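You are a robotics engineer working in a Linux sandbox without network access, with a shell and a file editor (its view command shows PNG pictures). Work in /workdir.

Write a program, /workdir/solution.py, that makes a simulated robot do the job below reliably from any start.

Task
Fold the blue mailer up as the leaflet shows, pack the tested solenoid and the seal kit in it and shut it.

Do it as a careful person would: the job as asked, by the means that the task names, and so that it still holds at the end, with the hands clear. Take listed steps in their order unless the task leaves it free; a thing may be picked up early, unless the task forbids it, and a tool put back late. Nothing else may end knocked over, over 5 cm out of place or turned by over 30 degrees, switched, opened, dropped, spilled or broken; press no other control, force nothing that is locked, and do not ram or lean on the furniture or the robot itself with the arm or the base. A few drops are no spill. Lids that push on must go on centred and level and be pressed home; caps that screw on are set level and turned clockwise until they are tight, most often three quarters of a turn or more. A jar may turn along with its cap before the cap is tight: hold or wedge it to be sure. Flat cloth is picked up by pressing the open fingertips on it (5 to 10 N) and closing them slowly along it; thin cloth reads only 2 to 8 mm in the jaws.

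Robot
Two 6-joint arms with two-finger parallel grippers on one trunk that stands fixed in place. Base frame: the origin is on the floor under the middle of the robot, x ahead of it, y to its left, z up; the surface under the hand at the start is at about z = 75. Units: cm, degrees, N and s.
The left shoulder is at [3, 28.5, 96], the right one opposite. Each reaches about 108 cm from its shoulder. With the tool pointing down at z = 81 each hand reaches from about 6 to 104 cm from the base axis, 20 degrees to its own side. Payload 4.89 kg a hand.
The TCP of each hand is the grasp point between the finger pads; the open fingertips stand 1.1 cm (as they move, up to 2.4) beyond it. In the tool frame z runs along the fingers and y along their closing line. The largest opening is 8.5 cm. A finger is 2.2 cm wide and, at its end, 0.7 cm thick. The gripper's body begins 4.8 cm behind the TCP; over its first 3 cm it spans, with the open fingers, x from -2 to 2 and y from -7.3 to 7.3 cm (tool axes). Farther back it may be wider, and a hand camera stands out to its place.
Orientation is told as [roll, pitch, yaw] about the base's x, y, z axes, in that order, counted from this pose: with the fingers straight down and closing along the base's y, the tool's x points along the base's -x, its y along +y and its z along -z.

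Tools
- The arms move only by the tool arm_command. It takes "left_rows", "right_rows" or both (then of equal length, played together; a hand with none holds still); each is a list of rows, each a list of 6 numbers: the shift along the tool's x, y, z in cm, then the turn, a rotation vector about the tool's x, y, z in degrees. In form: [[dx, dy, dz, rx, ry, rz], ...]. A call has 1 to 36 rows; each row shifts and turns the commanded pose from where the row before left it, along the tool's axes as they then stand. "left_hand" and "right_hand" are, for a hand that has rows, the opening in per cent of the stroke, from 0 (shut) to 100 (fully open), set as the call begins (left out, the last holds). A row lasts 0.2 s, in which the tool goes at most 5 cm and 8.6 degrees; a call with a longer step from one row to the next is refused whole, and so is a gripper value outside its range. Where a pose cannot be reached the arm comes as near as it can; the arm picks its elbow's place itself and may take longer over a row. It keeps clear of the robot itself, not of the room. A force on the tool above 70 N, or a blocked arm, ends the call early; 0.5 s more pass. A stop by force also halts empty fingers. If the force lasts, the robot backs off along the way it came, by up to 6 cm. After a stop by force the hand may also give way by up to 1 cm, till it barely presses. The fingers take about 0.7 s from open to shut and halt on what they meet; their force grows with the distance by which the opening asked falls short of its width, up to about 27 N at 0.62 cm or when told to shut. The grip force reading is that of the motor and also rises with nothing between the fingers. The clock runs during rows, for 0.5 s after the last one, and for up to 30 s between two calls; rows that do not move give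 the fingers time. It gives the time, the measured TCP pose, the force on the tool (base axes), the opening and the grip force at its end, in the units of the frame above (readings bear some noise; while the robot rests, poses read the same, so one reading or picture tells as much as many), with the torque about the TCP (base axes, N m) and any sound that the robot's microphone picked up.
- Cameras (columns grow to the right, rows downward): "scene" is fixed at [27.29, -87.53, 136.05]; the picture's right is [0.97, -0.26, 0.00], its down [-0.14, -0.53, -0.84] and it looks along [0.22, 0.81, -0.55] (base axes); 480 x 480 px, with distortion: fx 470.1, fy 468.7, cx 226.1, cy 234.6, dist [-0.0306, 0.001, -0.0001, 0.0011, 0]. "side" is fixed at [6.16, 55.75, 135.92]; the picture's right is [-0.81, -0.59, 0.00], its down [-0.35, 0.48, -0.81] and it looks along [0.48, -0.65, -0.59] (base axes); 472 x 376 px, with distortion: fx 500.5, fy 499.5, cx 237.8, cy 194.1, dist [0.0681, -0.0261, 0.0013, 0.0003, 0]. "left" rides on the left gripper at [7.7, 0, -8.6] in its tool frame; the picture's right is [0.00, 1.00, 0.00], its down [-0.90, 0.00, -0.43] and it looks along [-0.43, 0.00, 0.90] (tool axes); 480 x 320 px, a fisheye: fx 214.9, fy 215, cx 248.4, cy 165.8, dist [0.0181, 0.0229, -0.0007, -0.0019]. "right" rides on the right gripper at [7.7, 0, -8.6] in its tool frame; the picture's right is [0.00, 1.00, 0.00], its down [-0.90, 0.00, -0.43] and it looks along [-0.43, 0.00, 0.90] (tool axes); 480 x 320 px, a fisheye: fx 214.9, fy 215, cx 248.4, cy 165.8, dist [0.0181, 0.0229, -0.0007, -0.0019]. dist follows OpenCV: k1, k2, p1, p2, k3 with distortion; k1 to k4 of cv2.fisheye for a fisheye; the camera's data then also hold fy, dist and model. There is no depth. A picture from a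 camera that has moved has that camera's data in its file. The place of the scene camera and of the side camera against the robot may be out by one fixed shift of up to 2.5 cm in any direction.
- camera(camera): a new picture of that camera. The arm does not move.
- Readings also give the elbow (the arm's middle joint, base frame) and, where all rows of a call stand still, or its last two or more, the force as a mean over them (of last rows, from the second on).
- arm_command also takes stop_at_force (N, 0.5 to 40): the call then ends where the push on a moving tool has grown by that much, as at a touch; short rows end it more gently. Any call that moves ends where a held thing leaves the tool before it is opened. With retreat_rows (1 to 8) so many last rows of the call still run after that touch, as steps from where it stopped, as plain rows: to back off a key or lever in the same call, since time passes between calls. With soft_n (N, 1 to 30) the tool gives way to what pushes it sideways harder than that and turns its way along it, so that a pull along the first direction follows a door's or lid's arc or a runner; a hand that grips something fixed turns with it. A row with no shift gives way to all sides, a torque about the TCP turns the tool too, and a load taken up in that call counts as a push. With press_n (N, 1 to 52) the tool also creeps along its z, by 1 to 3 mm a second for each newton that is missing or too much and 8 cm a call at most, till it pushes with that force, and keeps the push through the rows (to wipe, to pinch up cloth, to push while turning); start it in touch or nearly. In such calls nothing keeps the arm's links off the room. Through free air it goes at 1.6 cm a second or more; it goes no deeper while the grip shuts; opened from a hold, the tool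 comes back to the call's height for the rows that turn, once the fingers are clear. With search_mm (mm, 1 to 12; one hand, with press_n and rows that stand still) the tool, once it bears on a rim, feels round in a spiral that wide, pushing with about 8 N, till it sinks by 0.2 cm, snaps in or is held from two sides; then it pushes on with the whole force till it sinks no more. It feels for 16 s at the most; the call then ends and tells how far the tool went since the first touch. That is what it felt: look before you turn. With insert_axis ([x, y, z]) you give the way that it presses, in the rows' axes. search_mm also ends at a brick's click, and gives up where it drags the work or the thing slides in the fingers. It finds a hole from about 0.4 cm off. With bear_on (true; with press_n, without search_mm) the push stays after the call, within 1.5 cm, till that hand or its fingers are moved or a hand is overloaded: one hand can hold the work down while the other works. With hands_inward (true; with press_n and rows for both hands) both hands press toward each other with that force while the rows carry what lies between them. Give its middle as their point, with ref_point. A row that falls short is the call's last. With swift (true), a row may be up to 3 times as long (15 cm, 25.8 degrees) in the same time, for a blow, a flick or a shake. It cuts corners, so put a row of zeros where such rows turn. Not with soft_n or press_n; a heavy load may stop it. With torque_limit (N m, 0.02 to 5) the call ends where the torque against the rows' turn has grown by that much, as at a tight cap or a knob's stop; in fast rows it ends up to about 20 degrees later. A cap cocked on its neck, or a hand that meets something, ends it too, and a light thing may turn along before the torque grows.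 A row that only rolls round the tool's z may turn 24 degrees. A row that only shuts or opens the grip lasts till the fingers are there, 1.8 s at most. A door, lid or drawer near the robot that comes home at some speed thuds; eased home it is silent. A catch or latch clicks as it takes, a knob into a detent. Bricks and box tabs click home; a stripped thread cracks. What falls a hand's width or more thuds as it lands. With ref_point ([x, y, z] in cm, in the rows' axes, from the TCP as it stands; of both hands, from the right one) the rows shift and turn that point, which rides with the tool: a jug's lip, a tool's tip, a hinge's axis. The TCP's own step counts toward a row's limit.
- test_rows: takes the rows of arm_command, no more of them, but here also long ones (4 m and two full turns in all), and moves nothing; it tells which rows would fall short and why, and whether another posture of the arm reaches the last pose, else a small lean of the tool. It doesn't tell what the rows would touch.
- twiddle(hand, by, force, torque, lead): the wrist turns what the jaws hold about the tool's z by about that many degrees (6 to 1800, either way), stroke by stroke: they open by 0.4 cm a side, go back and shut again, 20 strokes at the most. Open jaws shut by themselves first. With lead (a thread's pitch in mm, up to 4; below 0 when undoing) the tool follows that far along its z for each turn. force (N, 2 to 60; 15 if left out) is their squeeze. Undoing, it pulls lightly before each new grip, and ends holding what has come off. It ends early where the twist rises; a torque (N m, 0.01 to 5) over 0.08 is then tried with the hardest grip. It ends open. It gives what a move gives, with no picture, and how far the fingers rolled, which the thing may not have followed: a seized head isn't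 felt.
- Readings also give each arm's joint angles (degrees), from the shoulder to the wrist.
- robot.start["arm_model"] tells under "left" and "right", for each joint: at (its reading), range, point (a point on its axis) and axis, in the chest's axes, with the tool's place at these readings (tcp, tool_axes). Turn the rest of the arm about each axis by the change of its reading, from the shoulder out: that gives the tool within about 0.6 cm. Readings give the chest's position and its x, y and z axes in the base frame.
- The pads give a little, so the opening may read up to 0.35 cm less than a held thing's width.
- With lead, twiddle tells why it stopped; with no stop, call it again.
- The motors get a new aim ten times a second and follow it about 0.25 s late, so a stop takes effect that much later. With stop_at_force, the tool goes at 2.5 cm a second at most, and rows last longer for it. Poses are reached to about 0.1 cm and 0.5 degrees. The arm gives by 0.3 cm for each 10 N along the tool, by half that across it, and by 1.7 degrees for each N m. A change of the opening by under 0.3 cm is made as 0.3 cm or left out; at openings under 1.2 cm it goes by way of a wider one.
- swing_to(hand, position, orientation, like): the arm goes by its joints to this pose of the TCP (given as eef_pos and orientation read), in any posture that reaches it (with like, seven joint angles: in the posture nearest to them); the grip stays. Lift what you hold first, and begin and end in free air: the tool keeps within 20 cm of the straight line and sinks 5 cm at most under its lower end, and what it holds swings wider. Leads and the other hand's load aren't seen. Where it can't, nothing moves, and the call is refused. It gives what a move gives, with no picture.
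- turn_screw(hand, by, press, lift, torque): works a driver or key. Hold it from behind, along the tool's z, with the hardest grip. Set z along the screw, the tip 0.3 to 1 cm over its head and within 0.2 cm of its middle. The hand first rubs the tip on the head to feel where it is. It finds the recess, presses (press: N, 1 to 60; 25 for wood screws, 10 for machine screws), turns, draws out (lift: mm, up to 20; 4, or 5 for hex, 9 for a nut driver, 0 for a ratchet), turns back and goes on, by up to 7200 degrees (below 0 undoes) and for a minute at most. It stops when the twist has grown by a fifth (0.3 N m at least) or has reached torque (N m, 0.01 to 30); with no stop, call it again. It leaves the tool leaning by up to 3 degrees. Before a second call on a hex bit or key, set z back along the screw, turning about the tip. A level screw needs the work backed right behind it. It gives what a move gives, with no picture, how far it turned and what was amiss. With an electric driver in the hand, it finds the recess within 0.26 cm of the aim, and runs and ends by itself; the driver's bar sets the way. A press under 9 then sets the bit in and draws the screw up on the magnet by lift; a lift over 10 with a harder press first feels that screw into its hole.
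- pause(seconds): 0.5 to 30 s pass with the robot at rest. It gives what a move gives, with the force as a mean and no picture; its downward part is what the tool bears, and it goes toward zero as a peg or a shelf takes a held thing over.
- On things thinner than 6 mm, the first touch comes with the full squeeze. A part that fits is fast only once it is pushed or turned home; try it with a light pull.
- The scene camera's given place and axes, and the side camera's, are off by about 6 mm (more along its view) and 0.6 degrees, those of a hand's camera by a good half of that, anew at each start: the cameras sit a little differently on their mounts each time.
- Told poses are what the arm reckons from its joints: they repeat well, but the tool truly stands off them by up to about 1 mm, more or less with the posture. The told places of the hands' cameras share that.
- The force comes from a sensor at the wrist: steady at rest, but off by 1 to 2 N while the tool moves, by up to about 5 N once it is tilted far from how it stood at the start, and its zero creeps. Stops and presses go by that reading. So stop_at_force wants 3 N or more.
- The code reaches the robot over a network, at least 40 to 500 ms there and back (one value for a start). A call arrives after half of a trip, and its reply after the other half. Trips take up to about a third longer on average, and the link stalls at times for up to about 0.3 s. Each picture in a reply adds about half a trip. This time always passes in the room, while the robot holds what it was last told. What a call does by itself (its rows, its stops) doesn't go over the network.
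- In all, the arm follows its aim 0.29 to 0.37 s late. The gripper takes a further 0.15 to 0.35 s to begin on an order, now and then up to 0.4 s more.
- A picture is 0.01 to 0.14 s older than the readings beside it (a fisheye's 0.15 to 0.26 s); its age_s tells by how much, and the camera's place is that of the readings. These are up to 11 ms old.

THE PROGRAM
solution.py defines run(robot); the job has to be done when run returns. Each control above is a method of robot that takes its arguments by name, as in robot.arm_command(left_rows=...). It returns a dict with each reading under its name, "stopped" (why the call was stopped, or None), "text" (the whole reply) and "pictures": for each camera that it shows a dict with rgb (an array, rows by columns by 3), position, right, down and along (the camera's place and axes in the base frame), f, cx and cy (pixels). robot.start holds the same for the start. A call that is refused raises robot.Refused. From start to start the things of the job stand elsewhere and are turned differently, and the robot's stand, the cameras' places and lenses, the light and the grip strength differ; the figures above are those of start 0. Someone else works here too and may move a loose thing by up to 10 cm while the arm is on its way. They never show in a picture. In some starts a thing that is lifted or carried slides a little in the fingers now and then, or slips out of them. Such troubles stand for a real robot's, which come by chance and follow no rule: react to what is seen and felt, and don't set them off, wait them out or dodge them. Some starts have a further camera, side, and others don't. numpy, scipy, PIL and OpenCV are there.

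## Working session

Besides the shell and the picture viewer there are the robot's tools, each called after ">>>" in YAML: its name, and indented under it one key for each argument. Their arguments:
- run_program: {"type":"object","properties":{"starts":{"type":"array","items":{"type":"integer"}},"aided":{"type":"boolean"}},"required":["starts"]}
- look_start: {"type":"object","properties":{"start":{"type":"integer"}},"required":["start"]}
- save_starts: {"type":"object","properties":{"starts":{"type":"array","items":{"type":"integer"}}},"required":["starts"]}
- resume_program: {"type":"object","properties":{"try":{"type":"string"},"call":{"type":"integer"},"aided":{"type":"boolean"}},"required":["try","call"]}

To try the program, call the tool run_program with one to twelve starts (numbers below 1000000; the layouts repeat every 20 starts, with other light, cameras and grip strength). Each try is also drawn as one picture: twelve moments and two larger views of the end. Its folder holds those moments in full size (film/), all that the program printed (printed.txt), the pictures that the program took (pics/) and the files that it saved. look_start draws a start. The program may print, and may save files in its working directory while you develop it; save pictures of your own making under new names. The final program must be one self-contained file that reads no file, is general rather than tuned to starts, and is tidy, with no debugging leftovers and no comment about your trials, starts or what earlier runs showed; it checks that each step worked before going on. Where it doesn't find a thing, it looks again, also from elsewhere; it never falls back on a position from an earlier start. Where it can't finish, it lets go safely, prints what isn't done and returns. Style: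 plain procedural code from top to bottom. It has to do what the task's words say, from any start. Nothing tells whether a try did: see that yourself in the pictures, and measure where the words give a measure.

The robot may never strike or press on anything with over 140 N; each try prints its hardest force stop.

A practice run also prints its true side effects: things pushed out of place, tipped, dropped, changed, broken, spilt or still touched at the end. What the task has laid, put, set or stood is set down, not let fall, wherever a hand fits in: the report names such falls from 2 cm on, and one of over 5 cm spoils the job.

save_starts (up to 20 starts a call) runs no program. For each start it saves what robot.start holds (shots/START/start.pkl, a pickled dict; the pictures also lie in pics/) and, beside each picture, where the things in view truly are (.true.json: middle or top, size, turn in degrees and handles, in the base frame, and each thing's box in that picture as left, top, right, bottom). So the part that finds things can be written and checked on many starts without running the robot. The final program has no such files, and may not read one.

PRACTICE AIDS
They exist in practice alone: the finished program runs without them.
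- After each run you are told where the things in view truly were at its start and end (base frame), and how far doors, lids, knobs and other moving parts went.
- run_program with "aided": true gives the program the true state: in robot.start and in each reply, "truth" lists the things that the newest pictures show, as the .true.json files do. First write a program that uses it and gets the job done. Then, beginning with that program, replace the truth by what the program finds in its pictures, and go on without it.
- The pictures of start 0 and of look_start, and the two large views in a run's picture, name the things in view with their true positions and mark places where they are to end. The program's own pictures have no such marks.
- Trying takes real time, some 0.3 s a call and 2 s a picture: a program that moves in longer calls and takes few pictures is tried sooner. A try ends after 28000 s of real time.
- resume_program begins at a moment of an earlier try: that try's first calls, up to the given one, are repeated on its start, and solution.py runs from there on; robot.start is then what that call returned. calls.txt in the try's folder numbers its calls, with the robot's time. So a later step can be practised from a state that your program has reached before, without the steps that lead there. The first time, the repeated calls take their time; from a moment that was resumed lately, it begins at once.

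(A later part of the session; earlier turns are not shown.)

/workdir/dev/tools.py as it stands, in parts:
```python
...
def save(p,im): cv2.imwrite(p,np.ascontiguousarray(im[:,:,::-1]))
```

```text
truly, parts that move: blue mailer left lid wing turns from 90 (shut) to 0 (open) degrees: 0 at the start, -17.3 to 170 on the way, 90.4 at the end; blue mailer left back ear turns from 90 (shut) to 0 (open) degrees: 0 at the start, -78.3 to 168 on the way, 89.5 at the end; blue mailer left inner wall turns from 90 (shut) to 0 (open) degrees: 0 at the start, 0 to 108.4 on the way, 86.4 at the end; blue mailer right inner wall turns from 90 (shut) to 0 (open) degrees: 0 at the start, 0 to 110.2 on the way, 86 at the end; blue mailer right back ear turns from 90 (shut) to 0 (open) degrees: 0 at the start, -78.3 to 169.3 on the way, 89.5 at the end; blue mailer right lid wing turns from 90 (shut) to 0 (open) degrees: 0 at the start, -17.9 to 172 on the way, 91.7 at the end; blue mailer left wall top turns from 90 (shut) to 0 (open) degrees: 0 at the start, 0 to 99.5 on the way, 93 at the end; blue mailer right wall top turns from 90 (shut) to 0 (open) degrees: 0 at the start, -0.7 to 98 on the way, 93.3 at the end
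The mailer is folded, packed and shut.

start 343: the program ran to its end; ended at 1145 s after 441 calls; force stops 0; side effects: none; picture: runs/094_start343/film.png
truly, at the start (base frame, cm): blue mailer middle [65.9, 3.9, 75.1], turned -140.0 degrees; tested solenoid middle [52.8, 23.9, 76.2], turned -43.0 degrees; blue mailer inside top [66.1, 3.6, 75.3], turned -140.0 degrees; seal kit middle [53.2, -21.0, 75.9], turned 94.0 degrees; blue mailer right inner wall middle [50.7, -8.7, 75.1], turned to 0.0 degrees (shut 90.0, open 0.0); blue mailer right wall top middle [53.4, -6.4, 75.1], turned to 0.0 degrees (shut 90.0, open 0.0); blue mailer right back ear middle [62.6, -10.2, 75.1], turned to 0.0 degrees (shut 90.0, open 0.0); blue mailer right outer wall middle [56.1, -4.1, 75.1], turned to -0.0 degrees (shut 90.0, open 0.0); blue mailer right lid wing middle [68.9, -16.5, 75.1], turned to 0.0 degrees (shut 90.0, open 0.0); blue spring middle [56.0, -40.1, 76.7], turned -90.0 degrees; blue mailer right front ear middle [51.4, 3.3, 75.1], turned to -0.0 degrees (shut 90.0, open 0.0); red spool middle [63.5, -40.1, 77.6], turned -90.0 degrees; blue mailer back wall middle [71.5, -3.0, 75.1], turned to -0.0 degrees (shut 90.0, open 0.0); blue mailer left front ear middle [69.1, 18.0, 75.1], turned to -0.0 degrees (shut 90.0, open 0.0); blue mailer lid middle [77.1, -9.7, 75.1], turned to -0.0 degrees (shut 90.0, open 0.0); blue mailer front wall middle [60.2, 10.7, 75.1], turned to 0.0 degrees (shut 90.0, open 0.0)
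truly, at the end (base frame, cm): blue mailer middle [54.3, 2.4, 75.1], turned -91.0 degrees; tested solenoid middle [54.6, 5.9, 76.5], turned 89.0 degrees; blue mailer inside top [54.7, 2.4, 75.3], turned -91.0 degrees; seal kit middle [54.6, 0.4, 76.2], turned -1.0 degrees; blue mailer left wall top middle [54.5, 11.4, 81.6], turned to 94.4 degrees (shut 90.0, open 0.0); blue mailer right wall top middle [54.2, -6.6, 81.6], turned to 93.4 degrees (shut 90.0, open 0.0); blue mailer left lid wing middle [54.6, 10.5, 79.0], turned to 91.0 degrees (shut 90.0, open 0.0); blue mailer right lid wing middle [54.3, -5.8, 79.0], turned to 91.7 degrees (shut 90.0, open 0.0); blue mailer right back ear middle [57.2, -6.7, 78.2], turned to 89.5 degrees (shut 90.0, open 0.0); blue mailer left back ear middle [57.5, 11.3, 78.2], turned to 89.5 degrees (shut 90.0, open 0.0); blue mailer left outer wall middle [54.5, 11.7, 78.4], turned to 89.6 degrees (shut 90.0, open 0.0); blue mailer right outer wall middle [54.1, -7.0, 78.4], turned to 89.6 degrees (shut 90.0, open 0.0); blue mailer right inner wall middle [54.2, -6.3, 78.4], turned to 85.9 degrees (shut 90.0, open 0.0); blue mailer left inner wall middle [54.4, 11.0, 78.4], turned to 85.0 degrees (shut 90.0, open 0.0); blue mailer left front ear middle [51.3, 11.4, 78.3], turned to 89.5 degrees (shut 90.0, open 0.0); blue mailer right front ear middle [51.0, -6.6, 78.3], turned to 89.5 degrees (shut 90.0, open 0.0)
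truly, parts that move: blue mailer right inner wall turns from 90 (shut) to 0 (open) degrees: 0 at the start, 0 to 108.8 on the way, 85.9 at the end; blue mailer right wall top turns from 90 (shut) to 0 (open) degrees: 0 at the start, -0.7 to 98.4 on the way, 93.4 at the end; blue mailer right back ear turns from 90 (shut) to 0 (open) degrees: 0 at the start, -76.8 to 168 on the way, 89.5 at the end; blue mailer right outer wall turns from 90 (shut) to 0 (open) degrees: -0 at the start, -0 to 90.4 on the way, 89.6 at the end; blue mailer right lid wing turns from 90 (shut) to 0 (open) degrees: 0 at the start, -17.2 to 171.6 on the way, 91.7 at the end; blue mailer right front ear turns from 90 (shut) to 0 (open) degrees: -0 at the start, -75.4 to 170.7 on the way, 89.5 at the end; blue mailer back wall turns from 90 (shut) to 0 (open) degrees: -0 at the start, -0 to 162.9 on the way, 90.8 at the end; blue mailer left front ear turns from 90 (shut) to 0 (open) degrees: -0 at the start, -67.3 to 172 on the way, 89.5 at the end
Setback on the way to line up the blank: the solenoid is not between the fingers
The mailer is folded, packed and shut.

start 344: the program ran to its end; ended at 1012 s after 397 calls; force stops 0; side effects: none; picture: runs/094_start344/film.png
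truly, at the start (base frame, cm): blue mailer middle [63.1, 1.3, 75.1], turned -111.0 degrees; tested solenoid middle [51.1, 36.8, 76.2], turned 39.0 degrees; blue mailer inside top [63.5, 1.2, 75.3], turned -111.0 degrees; seal kit middle [74.8, -27.4, 75.9], turned -106.0 degrees; red spool middle [63.5, -40.1, 77.6], turned -90.0 degrees; gold spool middle [63.5, -44.7, 77.5], turned -90.0 degrees; blue spring middle [56.0, -40.1, 76.7], turned -90.0 degrees; blue mailer right lid wing middle [75.9, -14.8, 75.1], turned to 0.0 degrees (shut 90.0, open 0.0); blue mailer right back ear middle [67.2, -12.5, 75.1], turned to 0.0 degrees (shut 90.0, open 0.0); blue mailer left inner wall middle [70.1, 19.8, 75.1], turned to 0.0 degrees (shut 90.0, open 0.0); blue mailer right inner wall middle [56.1, -17.1, 75.1], turned to 0.0 degrees (shut 90.0, open 0.0); black spool middle [63.5, -49.3, 77.4], turned -90.0 degrees; green spring middle [56.0, -44.7, 76.6], turned -90.0 degrees; blue mailer right wall top middle [57.4, -13.8, 75.1], turned to 0.0 degrees (shut 90.0, open 0.0); blue mailer left wall top middle [68.8, 16.5, 75.1], turned to 0.0 degrees (shut 90.0, open 0.0); blue mailer right outer wall middle [58.7, -10.5, 75.1], turned to -0.0 degrees (shut 90.0, open 0.0)
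truly, at the end (base frame, cm): blue mailer middle [53.9, 2.2, 75.1], turned -90.0 degrees; tested solenoid middle [54.1, 5.7, 76.5], turned 90.0 degrees; blue mailer inside top [54.3, 2.2, 75.3], turned -90.0 degrees; seal kit middle [54.1, 0.1, 76.2], turned 180.0 degrees; blue mailer right wall top middle [53.9, -6.8, 81.6], turned to 92.7 degrees (shut 90.0, open 0.0); blue mailer left wall top middle [53.8, 11.2, 81.6], turned to 93.0 degrees (shut 90.0, open 0.0); blue mailer left lid wing middle [54.0, 10.4, 79.0], turned to 90.8 degrees (shut 90.0, open 0.0); blue mailer right lid wing middle [54.0, -5.9, 79.0], turned to 91.7 degrees (shut 90.0, open 0.0); blue mailer right back ear middle [56.9, -6.8, 78.2], turned to 89.5 degrees (shut 90.0, open 0.0); blue mailer left back ear middle [56.9, 11.2, 78.2], turned to 89.5 degrees (shut 90.0, open 0.0); blue mailer right outer wall middle [53.9, -7.1, 78.4], turned to 89.6 degrees (shut 90.0, open 0.0); blue mailer left outer wall middle [53.8, 11.6, 78.4], turned to 89.6 degrees (shut 90.0, open 0.0); blue mailer right inner wall middle [53.9, -6.4, 78.4], turned to 86.7 degrees (shut 90.0, open 0.0); blue mailer left inner wall middle [53.8, 10.9, 78.4], turned to 86.3 degrees (shut 90.0, open 0.0); blue mailer right front ear middle [50.7, -6.8, 78.3], turned to 89.5 degrees (shut 90.0, open 0.0); blue mailer left front ear middle [50.7, 11.2, 78.3], turned to 89.5 degrees (shut 90.0, open 0.0)
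truly, parts that move: blue mailer right lid wing turns from 90 (shut) to 0 (open) degrees: 0 at the start, -17.4 to 172 on the way, 91.7 at the end; blue mailer right back ear turns from 90 (shut) to 0 (open) degrees: 0 at the start, -76.4 to 168 on the way, 89.5 at the end; blue mailer left inner wall turns from 90 (shut) to 0 (open) degrees: 0 at the start, 0 to 105.6 on the way, 86.3 at the end; blue mailer right inner wall turns from 90 (shut) to 0 (open) degrees: 0 at the start, 0 to 110.4 on the way, 86.7 at the end; blue mailer right wall top turns from 90 (shut) to 0 (open) degrees: 0 at the start, -0.6 to 98.1 on the way, 92.7 at the end; blue mailer left wall top turns from 90 (shut) to 0 (open) degrees: 0 at the start, 0 to 99.4 on the way, 93 at the end; blue mailer right outer wall turns from 90 (shut) to 0 (open) degrees: -0 at the start, -0.9 to 90.4 on the way, 89.6 at the end; blue mailer left front ear turns from 90 (shut) to 0 (open) degrees: -0 at the start, -67.8 to 170.4 on the way, 89.5 at the end
The mailer is folded, packed and shut.

start 345: the program ran to its end; ended at 1004 s after 400 calls; force stops 0; side effects: none; picture: runs/094_start345/film.png
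truly, at the start (base frame, cm): blue mailer middle [55.3, 3.8, 75.1], turned -128.0 degrees; tested solenoid middle [60.0, 29.4, 76.2], turned -53.0 degrees; blue mailer inside top [55.6, 3.6, 75.3], turned -128.0 degrees; seal kit middle [60.3, -28.2, 75.9], turned -178.0 degrees; blue mailer left inner wall middle [67.4, 19.4, 75.1], turned to 0.0 degrees (shut 90.0, open 0.0); blue mailer left front ear middle [55.5, 18.3, 75.1], turned to -0.0 degrees (shut 90.0, open 0.0); blue mailer left wall top middle [65.3, 16.6, 75.1], turned to 0.0 degrees (shut 90.0, open 0.0); blue mailer left outer wall middle [63.1, 13.8, 75.1], turned to -0.0 degrees (shut 90.0, open 0.0); blue mailer right lid wing middle [62.7, -15.4, 75.1], turned to 0.0 degrees (shut 90.0, open 0.0); blue mailer right back ear middle [55.2, -10.6, 75.1], turned to 0.0 degrees (shut 90.0, open 0.0); red spool middle [58.5, -45.1, 77.6], turned -90.0 degrees; blue spring middle [51.0, -45.1, 76.7], turned -90.0 degrees; blue mailer left back ear middle [69.3, 7.5, 75.1], turned to 0.0 degrees (shut 90.0, open 0.0); blue mailer right inner wall middle [43.2, -11.7, 75.1], turned to 0.0 degrees (shut 90.0, open 0.0); blue mailer front wall middle [48.3, 9.3, 75.1], turned to 0.0 degrees (shut 90.0, open 0.0); blue mailer right wall top middle [45.4, -9.0, 75.1], turned to 0.0 degrees (shut 90.0, open 0.0)
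truly, at the end (base frame, cm): blue mailer middle [50.7, -2.5, 75.1], turned -91.0 degrees; tested solenoid middle [51.1, 1.0, 76.5], turned -91.0 degrees; blue mailer inside top [51.1, -2.5, 75.3], turned -91.0 degrees; seal kit middle [50.8, -4.6, 76.2], turned 179.0 degrees; blue mailer left wall top middle [50.9, 6.5, 81.6], turned to 94.1 degrees (shut 90.0, open 0.0); blue mailer right wall top middle [50.6, -11.5, 81.6], turned to 93.4 degrees (shut 90.0, open 0.0); blue mailer left lid wing middle [51.0, 5.5, 79.0], turned to 93.7 degrees (shut 90.0, open 0.0); blue mailer right lid wing middle [50.8, -10.7, 79.0], turned to 90.5 degrees (shut 90.0, open 0.0); blue mailer left back ear middle [53.9, 6.5, 78.2], turned to 89.5 degrees (shut 90.0, open 0.0); blue mailer left outer wall middle [50.9, 6.8, 78.4], turned to 89.6 degrees (shut 90.0, open 0.0); blue mailer right back ear middle [53.7, -11.6, 78.2], turned to 89.5 degrees (shut 90.0, open 0.0); blue mailer right outer wall middle [50.6, -11.9, 78.4], turned to 89.6 degrees (shut 90.0, open 0.0); blue mailer left inner wall middle [50.9, 6.1, 78.4], turned to 85.2 degrees (shut 90.0, open 0.0); blue mailer right inner wall middle [50.6, -11.2, 78.4], turned to 86.0 degrees (shut 90.0, open 0.0); blue mailer left front ear middle [47.7, 6.5, 78.3], turned to 89.5 degrees (shut 90.0, open 0.0); blue mailer right front ear middle [47.5, -11.5, 78.3], turned to 89.5 degrees (shut 90.0, open 0.0)
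truly, parts that move: blue mailer left inner wall turns from 90 (shut) to 0 (open) degrees: 0 at the start, 0 to 102.1 on the way, 85.2 at the end; blue mailer left front ear turns from 90 (shut) to 0 (open) degrees: -0 at the start, -68.4 to 169 on the way, 89.5 at the end; blue mailer left wall top turns from 90 (shut) to 0 (open) degrees: 0 at the start, -0.6 to 99.5 on the way, 94.1 at the end; blue mailer left outer wall turns from 90 (shut) to 0 (open) degrees: -0 at the start, -1.2 to 90.4 on the way, 89.6 at the end; blue mailer right lid wing turns from 90 (shut) to 0 (open) degrees: 0 at the start, -17.1 to 170.9 on the way, 90.5 at the end; blue mailer right back ear turns from 90 (shut) to 0 (open) degrees: 0 at the start, -77 to 167.6 on the way, 89.5 at the end; blue mailer left back ear turns from 90 (shut) to 0 (open) degrees: 0 at the start, -77 to 169.1 on the way, 89.5 at the end; blue mailer right inner wall turns from 90 (shut) to 0 (open) degrees: 0 at the start, 0 to 103.6 on the way, 86 at the end
The mailer is folded, packed and shut.

start 346: the program ran to its end; ended at 1100 s after 437 calls; force stops 0; side effects: none; picture: runs/094_start346/film.png
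truly, at the start (base frame, cm): blue mailer middle [56.8, 2.4, 75.1], turned 23.0 degrees; tested solenoid middle [47.4, 38.1, 76.2], turned -131.0 degrees; blue mailer inside top [56.6, 2.7, 75.3], turned 23.0 degrees; seal kit middle [73.4, -15.5, 75.9], turned 167.0 degrees; blue mailer left front ear middle [49.6, -10.2, 75.1], turned to -0.0 degrees (shut 90.0, open 0.0); blue mailer front wall middle [60.2, -5.8, 75.1], turned to 0.0 degrees (shut 90.0, open 0.0); blue mailer left outer wall middle [45.2, -2.5, 75.1], turned to -0.0 degrees (shut 90.0, open 0.0); blue mailer right lid wing middle [59.7, 22.8, 75.1], turned to 0.0 degrees (shut 90.0, open 0.0); blue mailer left wall top middle [41.9, -3.9, 75.1], turned to -0.0 degrees (shut 90.0, open 0.0); blue mailer tuck flap middle [46.7, 26.4, 75.1], turned to -0.0 degrees (shut 90.0, open 0.0); blue mailer left inner wall middle [38.6, -5.3, 75.1], turned to 0.0 degrees (shut 90.0, open 0.0); blue mailer lid middle [49.9, 18.6, 75.1], turned to -0.0 degrees (shut 90.0, open 0.0); red spool middle [53.5, -40.1, 77.6], turned -90.0 degrees; blue mailer right front ear middle [70.8, -1.2, 75.1], turned to -0.0 degrees (shut 90.0, open 0.0); blue mailer right back ear middle [64.0, 14.9, 75.1], turned to 0.0 degrees (shut 90.0, open 0.0); blue mailer left back ear middle [42.8, 6.0, 75.1], turned to 0.0 degrees (shut 90.0, open 0.0)
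truly, at the end (base frame, cm): blue mailer middle [51.0, 1.9, 75.1], turned -89.0 degrees; tested solenoid middle [51.0, 5.3, 76.5], turned -90.0 degrees; seal kit middle [51.2, -0.3, 76.2], turned -180.0 degrees; blue mailer left wall top middle [50.9, 10.9, 81.6], turned to 94.2 degrees (shut 90.0, open 0.0); blue mailer right wall top middle [51.1, -7.1, 81.6], turned to 93.2 degrees (shut 90.0, open 0.0); blue mailer left lid wing middle [51.1, 10.1, 79.0], turned to 90.5 degrees (shut 90.0, open 0.0); blue mailer right lid wing middle [51.2, -6.3, 79.0], turned to 90.1 degrees (shut 90.0, open 0.0); blue mailer left outer wall middle [50.9, 11.3, 78.4], turned to 89.6 degrees (shut 90.0, open 0.0); blue mailer right back ear middle [54.2, -7.1, 78.2], turned to 89.5 degrees (shut 90.0, open 0.0); blue mailer right outer wall middle [51.1, -7.4, 78.4], turned to 89.6 degrees (shut 90.0, open 0.0); blue mailer left inner wall middle [50.9, 10.6, 78.4], turned to 85.1 degrees (shut 90.0, open 0.0); blue mailer right inner wall middle [51.1, -6.7, 78.4], turned to 86.1 degrees (shut 90.0, open 0.0); blue mailer left front ear middle [47.7, 10.9, 78.3], turned to 89.5 degrees (shut 90.0, open 0.0); blue mailer right front ear middle [47.9, -7.1, 78.3], turned to 89.5 degrees (shut 90.0, open 0.0); blue mailer lid middle [51.1, 1.9, 81.4], turned to 91.5 degrees (shut 90.0, open 0.0); blue mailer back wall middle [56.6, 2.0, 78.4], turned to 90.9 degrees (shut 90.0, open 0.0)
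truly, parts that move: blue mailer left front ear turns from 90 (shut) to 0 (open) degrees: -0 at the start, -68.9 to 171.7 on the way, 89.5 at the end; blue mailer front wall turns from 90 (shut) to 0 (open) degrees: 0 at the start, 0 to 160.5 on the way, 89.5 at the end; blue mailer left outer wall turns from 90 (shut) to 0 (open) degrees: -0 at the start, -0 to 90.4 on the way, 89.6 at the end; blue mailer right lid wing turns from 90 (shut) to 0 (open) degrees: 0 at the start, -16.5 to 170.1 on the way, 90.1 at the end; blue mailer left wall top turns from 90 (shut) to 0 (open) degrees: -0 at the start, -0 to 99.5 on the way, 94.2 at the end; blue mailer tuck flap turns from 90 (shut) to 0 (open) degrees: -0 at the start, -15.6 to 121.4 on the way, 88.1 at the end; blue mailer left inner wall turns from 90 (shut) to 0 (open) degrees: 0 at the start, 0 to 99.6 on the way, 85.1 at the end; blue mailer lid turns from 90 (shut) to 0 (open) degrees: -0 at the start, -2 to 91.5 on the way, 91.5 at the end
Setback on the way to roll the side walls: the edge of the card was not found
The mailer is folded, packed and shut.

start 347: the program ran to its end; ended at 1006 s after 398 calls; force stops 0; side effects: none; picture: runs/094_start347/film.png
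truly, at the start (base frame, cm): blue mailer middle [44.4, -5.0, 75.1], turned -93.0 degrees; tested solenoid middle [46.8, 24.2, 76.2], turned -30.0 degrees; blue mailer inside top [44.8, -5.0, 75.3], turned -93.0 degrees; seal kit middle [63.7, -37.6, 75.9], turned -158.0 degrees; blue mailer left back ear middle [53.7, 6.1, 75.1], turned to 0.0 degrees (shut 90.0, open 0.0); blue mailer left inner wall middle [45.3, 14.7, 75.1], turned to 0.0 degrees (shut 90.0, open 0.0); blue mailer left wall top middle [45.1, 11.1, 75.1], turned to 0.0 degrees (shut 90.0, open 0.0); blue mailer left outer wall middle [45.0, 7.6, 75.1], turned to -0.0 degrees (shut 90.0, open 0.0); blue mailer left lid wing middle [62.5, 4.8, 75.1], turned to 0.0 degrees (shut 90.0, open 0.0); blue mailer left front ear middle [36.2, 6.8, 75.1], turned to -0.0 degrees (shut 90.0, open 0.0); blue mailer back wall middle [53.3, -5.4, 75.1], turned to -0.0 degrees (shut 90.0, open 0.0); blue mailer lid middle [62.0, -5.8, 75.1], turned to -0.0 degrees (shut 90.0, open 0.0); red spool middle [48.5, -50.1, 77.6], turned -90.0 degrees; gold spool middle [48.5, -54.7, 77.5], turned -90.0 degrees; blue mailer tuck flap middle [70.4, -6.2, 75.1], turned to -0.0 degrees (shut 90.0, open 0.0); blue mailer front wall middle [35.6, -4.6, 75.1], turned to 0.0 degrees (shut 90.0, open 0.0)
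truly, at the end (base frame, cm): blue mailer middle [49.9, -6.5, 75.1], turned -89.0 degrees; tested solenoid middle [49.8, -3.1, 76.5], turned -88.0 degrees; blue mailer inside top [50.3, -6.5, 75.3], turned -89.0 degrees; seal kit middle [50.0, -8.6, 76.2], turned -179.0 degrees; blue mailer right wall top middle [50.0, -15.6, 81.6], turned to 93.2 degrees (shut 90.0, open 0.0); blue mailer left wall top middle [49.7, 2.5, 81.6], turned to 92.9 degrees (shut 90.0, open 0.0); blue mailer right lid wing middle [50.1, -14.7, 79.0], turned to 90.8 degrees (shut 90.0, open 0.0); blue mailer right back ear middle [53.1, -15.5, 78.2], turned to 89.5 degrees (shut 90.0, open 0.0); blue mailer left lid wing middle [49.8, 1.5, 79.0], turned to 94.4 degrees (shut 90.0, open 0.0); blue mailer right outer wall middle [50.0, -15.9, 78.4], turned to 89.6 degrees (shut 90.0, open 0.0); blue mailer left back ear middle [52.8, 2.5, 78.2], turned to 89.5 degrees (shut 90.0, open 0.0); blue mailer left outer wall middle [49.7, 2.8, 78.4], turned to 89.6 degrees (shut 90.0, open 0.0); blue mailer right inner wall middle [50.0, -15.2, 78.4], turned to 86.2 degrees (shut 90.0, open 0.0); blue mailer left inner wall middle [49.7, 2.1, 78.4], turned to 86.5 degrees (shut 90.0, open 0.0); blue mailer right front ear middle [46.8, -15.6, 78.3], turned to 89.5 degrees (shut 90.0, open 0.0); blue mailer left front ear middle [46.5, 2.4, 78.3], turned to 89.6 degrees (shut 90.0, open 0.0)
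truly, parts that move: blue mailer left back ear turns from 90 (shut) to 0 (open) degrees: 0 at the start, -77.9 to 166.7 on the way, 89.5 at the end; blue mailer left inner wall turns from 90 (shut) to 0 (open) degrees: 0 at the start, 0 to 109.2 on the way, 86.5 at the end; blue mailer left wall top turns from 90 (shut) to 0 (open) degrees: 0 at the start, -0.7 to 99.4 on the way, 92.9 at the end; blue mailer left outer wall turns from 90 (shut) to 0 (open) degrees: -0 at the start, -0.1 to 90.4 on the way, 89.6 at the end; blue mailer left lid wing turns from 90 (shut) to 0 (open) degrees: 0 at the start, -17.9 to 172 on the way, 94.4 at the end; blue mailer left front ear turns from 90 (shut) to 0 (open) degrees: -0 at the start, -68.3 to 171.6 on the way, 89.6 at the end; blue mailer back wall turns from 90 (shut) to 0 (open) degrees: -0 at the start, -0 to 163.1 on the way, 91.1 at the end; blue mailer lid turns from 90 (shut) to 0 (open) degrees: -0 at the start, -1.5 to 91.3 on the way, 91.3 at the end
The mailer is folded, packed and shut.

start 348: the program ran to its end; ended at 995 s after 410 calls; force stops 0; side effects: none; picture: runs/094_start348/film.png
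truly, at the start (base frame, cm): blue mailer middle [43.8, -3.7, 75.1], turned -97.0 degrees; tested solenoid middle [63.5, 21.4, 76.2], turned 4.0 degrees; blue mailer inside top [44.1, -3.7, 75.3], turned -97.0 degrees; seal kit middle [53.6, -26.7, 75.9], turned -128.0 degrees; blue mailer left inner wall middle [46.0, 15.9, 75.1], turned to 0.0 degrees (shut 90.0, open 0.0); blue mailer left wall top middle [45.6, 12.4, 75.1], turned to 0.0 degrees (shut 90.0, open 0.0); blue mailer left back ear middle [53.8, 6.8, 75.1], turned to 0.0 degrees (shut 90.0, open 0.0); blue mailer left outer wall middle [45.2, 8.9, 75.1], turned to -0.0 degrees (shut 90.0, open 0.0); blue mailer left lid wing middle [62.5, 4.9, 75.1], turned to 0.0 degrees (shut 90.0, open 0.0); blue mailer left front ear middle [36.4, 8.8, 75.1], turned to -0.0 degrees (shut 90.0, open 0.0); blue mailer right lid wing middle [60.1, -16.2, 75.1], turned to 0.0 degrees (shut 90.0, open 0.0); blue mailer back wall middle [52.6, -4.7, 75.1], turned to -0.0 degrees (shut 90.0, open 0.0); red spool middle [48.5, -45.1, 77.6], turned -90.0 degrees; blue mailer lid middle [61.3, -5.7, 75.1], turned to -0.0 degrees (shut 90.0, open 0.0); blue mailer right back ear middle [51.2, -16.1, 75.1], turned to 0.0 degrees (shut 90.0, open 0.0); blue mailer front wall middle [34.9, -2.6, 75.1], turned to 0.0 degrees (shut 90.0, open 0.0)
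truly, at the end (base frame, cm): blue mailer middle [49.9, -2.3, 75.1], turned -89.0 degrees; tested solenoid middle [50.0, 1.3, 76.5], turned 91.0 degrees; blue mailer inside top [50.3, -2.3, 75.3], turned -89.0 degrees; seal kit middle [50.1, -4.3, 76.2], turned -178.0 degrees; blue mailer right wall top middle [50.0, -11.3, 81.6], turned to 93.8 degrees (shut 90.0, open 0.0); blue mailer left wall top middle [49.8, 6.7, 81.6], turned to 94.4 degrees (shut 90.0, open 0.0); blue mailer right lid wing middle [50.1, -10.4, 79.0], turned to 90.6 degrees (shut 90.0, open 0.0); blue mailer left lid wing middle [49.9, 5.9, 79.0], turned to 91.3 degrees (shut 90.0, open 0.0); blue mailer right back ear middle [53.1, -11.3, 78.2], turned to 89.5 degrees (shut 90.0, open 0.0); blue mailer right outer wall middle [50.0, -11.6, 78.4], turned to 89.6 degrees (shut 90.0, open 0.0); blue mailer left back ear middle [52.9, 6.8, 78.2], turned to 89.5 degrees (shut 90.0, open 0.0); blue mailer left outer wall middle [49.8, 7.1, 78.4], turned to 89.6 degrees (shut 90.0, open 0.0); blue mailer right inner wall middle [50.0, -10.9, 78.4], turned to 85.6 degrees (shut 90.0, open 0.0); blue mailer left inner wall middle [49.8, 6.4, 78.4], turned to 84.9 degrees (shut 90.0, open 0.0); blue mailer right front ear middle [46.8, -11.3, 78.3], turned to 89.5 degrees (shut 90.0, open 0.0); blue mailer left front ear middle [46.6, 6.7, 78.3], turned to 89.5 degrees (shut 90.0, open 0.0)
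truly, parts that move: blue mailer left inner wall turns from 90 (shut) to 0 (open) degrees: 0 at the start, 0 to 110.3 on the way, 84.9 at the end; blue mailer left wall top turns from 90 (shut) to 0 (open) degrees: 0 at the start, -0.6 to 99.5 on the way, 94.4 at the end; blue mailer left back ear turns from 90 (shut) to 0 (open) degrees: 0 at the start, -77.9 to 169.5 on the way, 89.5 at the end; blue mailer left outer wall turns from 90 (shut) to 0 (open) degrees: -0 at the start, -1.1 to 90.4 on the way, 89.6 at the end; blue mailer left lid wing turns from 90 (shut) to 0 (open) degrees: 0 at the start, -16.8 to 171.9 on the way, 91.3 at the end; blue mailer left front ear turns from 90 (shut) to 0 (open) degrees: -0 at the start, -67.7 to 169.9 on the way, 89.5 at the end; blue mailer right lid wing turns from 90 (shut) to 0 (open) degrees: 0 at the start, -17.2 to 171.2 on the way, 90.6 at the end; blue mailer back wall turns from 90 (shut) to 0 (open) degrees: -0 at the start, -0 to 163.2 on the way, 91.1 at the end
The mailer is folded, packed and shut.

start 349: the program ran to its end; ended at 1053 s after 420 calls; force stops 0; side effects: none; picture: runs/094_start349/film.png
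truly, at the start (base frame, cm): blue mailer middle [52.1, 13.4, 75.1], turned -81.0 degrees; tested solenoid middle [64.6, 39.6, 76.2], turned -103.0 degrees; blue mailer inside top [52.5, 13.5, 75.3], turned -81.0 degrees; seal kit middle [57.9, -23.3, 75.9], turned 131.0 degrees; blue mailer left back ear middle [59.0, 26.1, 75.1], turned to 0.0 degrees (shut 90.0, open 0.0); blue mailer right inner wall middle [55.0, -6.1, 75.1], turned to 0.0 degrees (shut 90.0, open 0.0); blue mailer left inner wall middle [49.1, 32.9, 75.1], turned to 0.0 degrees (shut 90.0, open 0.0); blue mailer left wall top middle [49.7, 29.4, 75.1], turned to 0.0 degrees (shut 90.0, open 0.0); blue mailer left outer wall middle [50.2, 25.9, 75.1], turned to -0.0 degrees (shut 90.0, open 0.0); blue mailer right wall top middle [54.5, -2.6, 75.1], turned to 0.0 degrees (shut 90.0, open 0.0); blue mailer left lid wing middle [68.0, 26.6, 75.1], turned to 0.0 degrees (shut 90.0, open 0.0); blue mailer right outer wall middle [54.0, 1.0, 75.1], turned to -0.0 degrees (shut 90.0, open 0.0); blue mailer right front ear middle [45.2, 0.7, 75.1], turned to -0.0 degrees (shut 90.0, open 0.0); blue mailer right back ear middle [62.5, 3.4, 75.1], turned to 0.0 degrees (shut 90.0, open 0.0); blue mailer back wall middle [60.9, 14.8, 75.1], turned to -0.0 degrees (shut 90.0, open 0.0); blue mailer left front ear middle [41.7, 23.5, 75.1], turned to -0.0 degrees (shut 90.0, open 0.0)
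truly, at the end (base frame, cm): blue mailer middle [50.9, 7.1, 75.1], turned -91.0 degrees; tested solenoid middle [51.0, 10.7, 76.5], turned -92.0 degrees; seal kit middle [51.2, 5.1, 76.2], turned 179.0 degrees; blue mailer left wall top middle [51.1, 16.1, 81.6], turned to 94.2 degrees (shut 90.0, open 0.0); blue mailer right wall top middle [50.7, -1.9, 81.6], turned to 92.6 degrees (shut 90.0, open 0.0); blue mailer left lid wing middle [51.2, 15.3, 79.0], turned to 89.8 degrees (shut 90.0, open 0.0); blue mailer right lid wing middle [50.9, -1.0, 79.0], turned to 90.8 degrees (shut 90.0, open 0.0); blue mailer left back ear middle [54.2, 16.1, 78.2], turned to 89.5 degrees (shut 90.0, open 0.0); blue mailer left outer wall middle [51.1, 16.5, 78.4], turned to 89.6 degrees (shut 90.0, open 0.0); blue mailer right outer wall middle [50.7, -2.2, 78.4], turned to 89.6 degrees (shut 90.0, open 0.0); blue mailer right inner wall middle [50.7, -1.5, 78.4], turned to 86.8 degrees (shut 90.0, open 0.0); blue mailer left inner wall middle [51.1, 15.8, 78.4], turned to 85.2 degrees (shut 90.0, open 0.0); blue mailer left front ear middle [47.9, 16.2, 78.3], turned to 89.5 degrees (shut 90.0, open 0.0); blue mailer lid middle [51.0, 7.1, 81.4], turned to 91.3 degrees (shut 90.0, open 0.0); blue mailer back wall middle [56.5, 7.0, 78.4], turned to 91.1 degrees (shut 90.0, open 0.0); blue mailer tuck flap middle [45.5, 7.2, 78.3], turned to 88.3 degrees (shut 90.0, open 0.0)
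truly, parts that move: blue mailer left back ear turns from 90 (shut) to 0 (open) degrees: 0 at the start, -77.6 to 167.5 on the way, 89.5 at the end; blue mailer right inner wall turns from 90 (shut) to 0 (open) degrees: 0 at the start, 0 to 108.7 on the way, 86.8 at the end; blue mailer left inner wall turns from 90 (shut) to 0 (open) degrees: 0 at the start, 0 to 110 on the way, 85.2 at the end; blue mailer left wall top turns from 90 (shut) to 0 (open) degrees: 0 at the start, 0 to 99.4 on the way, 94.2 at the end; blue mailer left outer wall turns from 90 (shut) to 0 (open) degrees: -0 at the start, -0 to 90.4 on the way, 89.6 at the end; blue mailer right wall top turns from 90 (shut) to 0 (open) degrees: 0 at the start, -0.7 to 98 on the way, 92.6 at the end; blue mailer left lid wing turns from 90 (shut) to 0 (open) degrees: 0 at the start, -17.4 to 168.6 on the way, 89.8 at the end; blue mailer right outer wall turns from 90 (shut) to 0 (open) degrees: -0 at the start, -1.5 to 90.4 on the way, 89.6 at the end
Setback on the way to pack the solenoid: stopped in row 6 (left hand): the held thing left the tool; the commanded pose is now the measured one
The mailer is folded, packed and shut.
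```

```bash
cd /workdir && python3 - <<'P'
from PIL import Image, ImageDraw
import glob
o=Image.new('RGB',(5*300,2*420))
for i in range(10):
    d=f'runs/094_start{340+i}'
    for j,h in enumerate(('left','right')):
        p=sorted(glob.glob(d+f'/pics/*_{h}.png'),key=lambda s:int(s.split('/')[-1].split('_')[0]))[-1]
        im=Image.open(p).convert('RGB')
        box=(200,0,440,168) if h=='left' else (50,0,290,168)
        import numpy as np, cv2
        a=np.asarray(im).astype(int); m=((a[...,2]-a[...,0])>45).astype(np.uint8)
        n,l,s,c=cv2.connectedComponentsWithStats(m); k=1+np.argmax(s[1:,4]); cx,cy=c[k]
        im=im.crop((int(cx-75),int(cy-52),int(cx+75),int(cy+53))).resize((300,210),Image.LANCZOS)
        ImageDraw.Draw(im).text((4,4),f'{340+i} {h}',fill='yellow')
        o.paste(im,(300*(i%5),420*(i//5)+210*j))
o.save('dev/v.png')
P
cmp solution.py dev/solution_run087.py && echo final-build; grep -nE "open\(|pickle|truth|imwrite|imread|start ?[0-9]|TODO" solution.py
```

```text
final-build
```

View /workdir/dev/v.png

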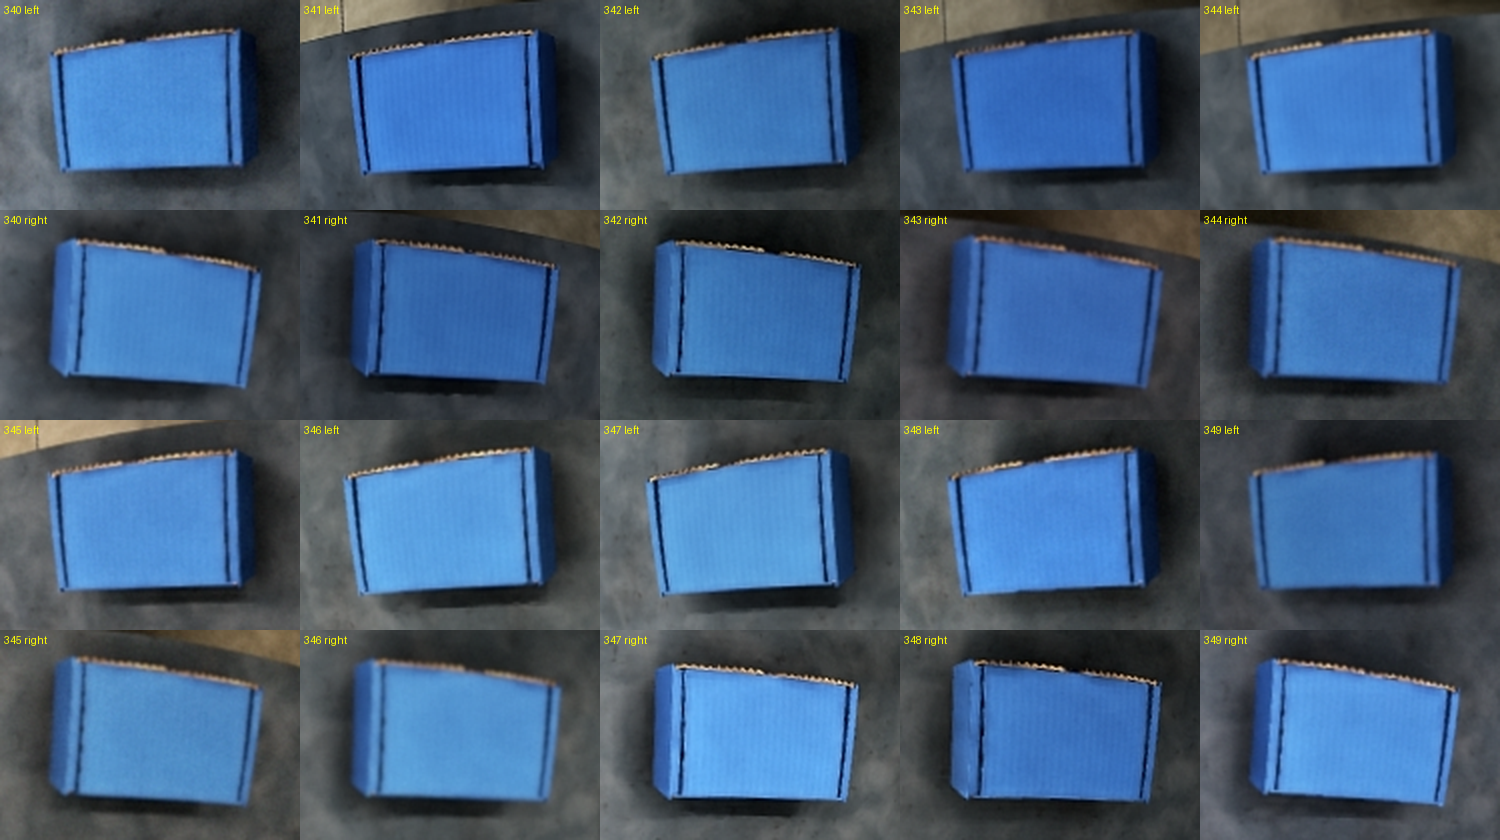

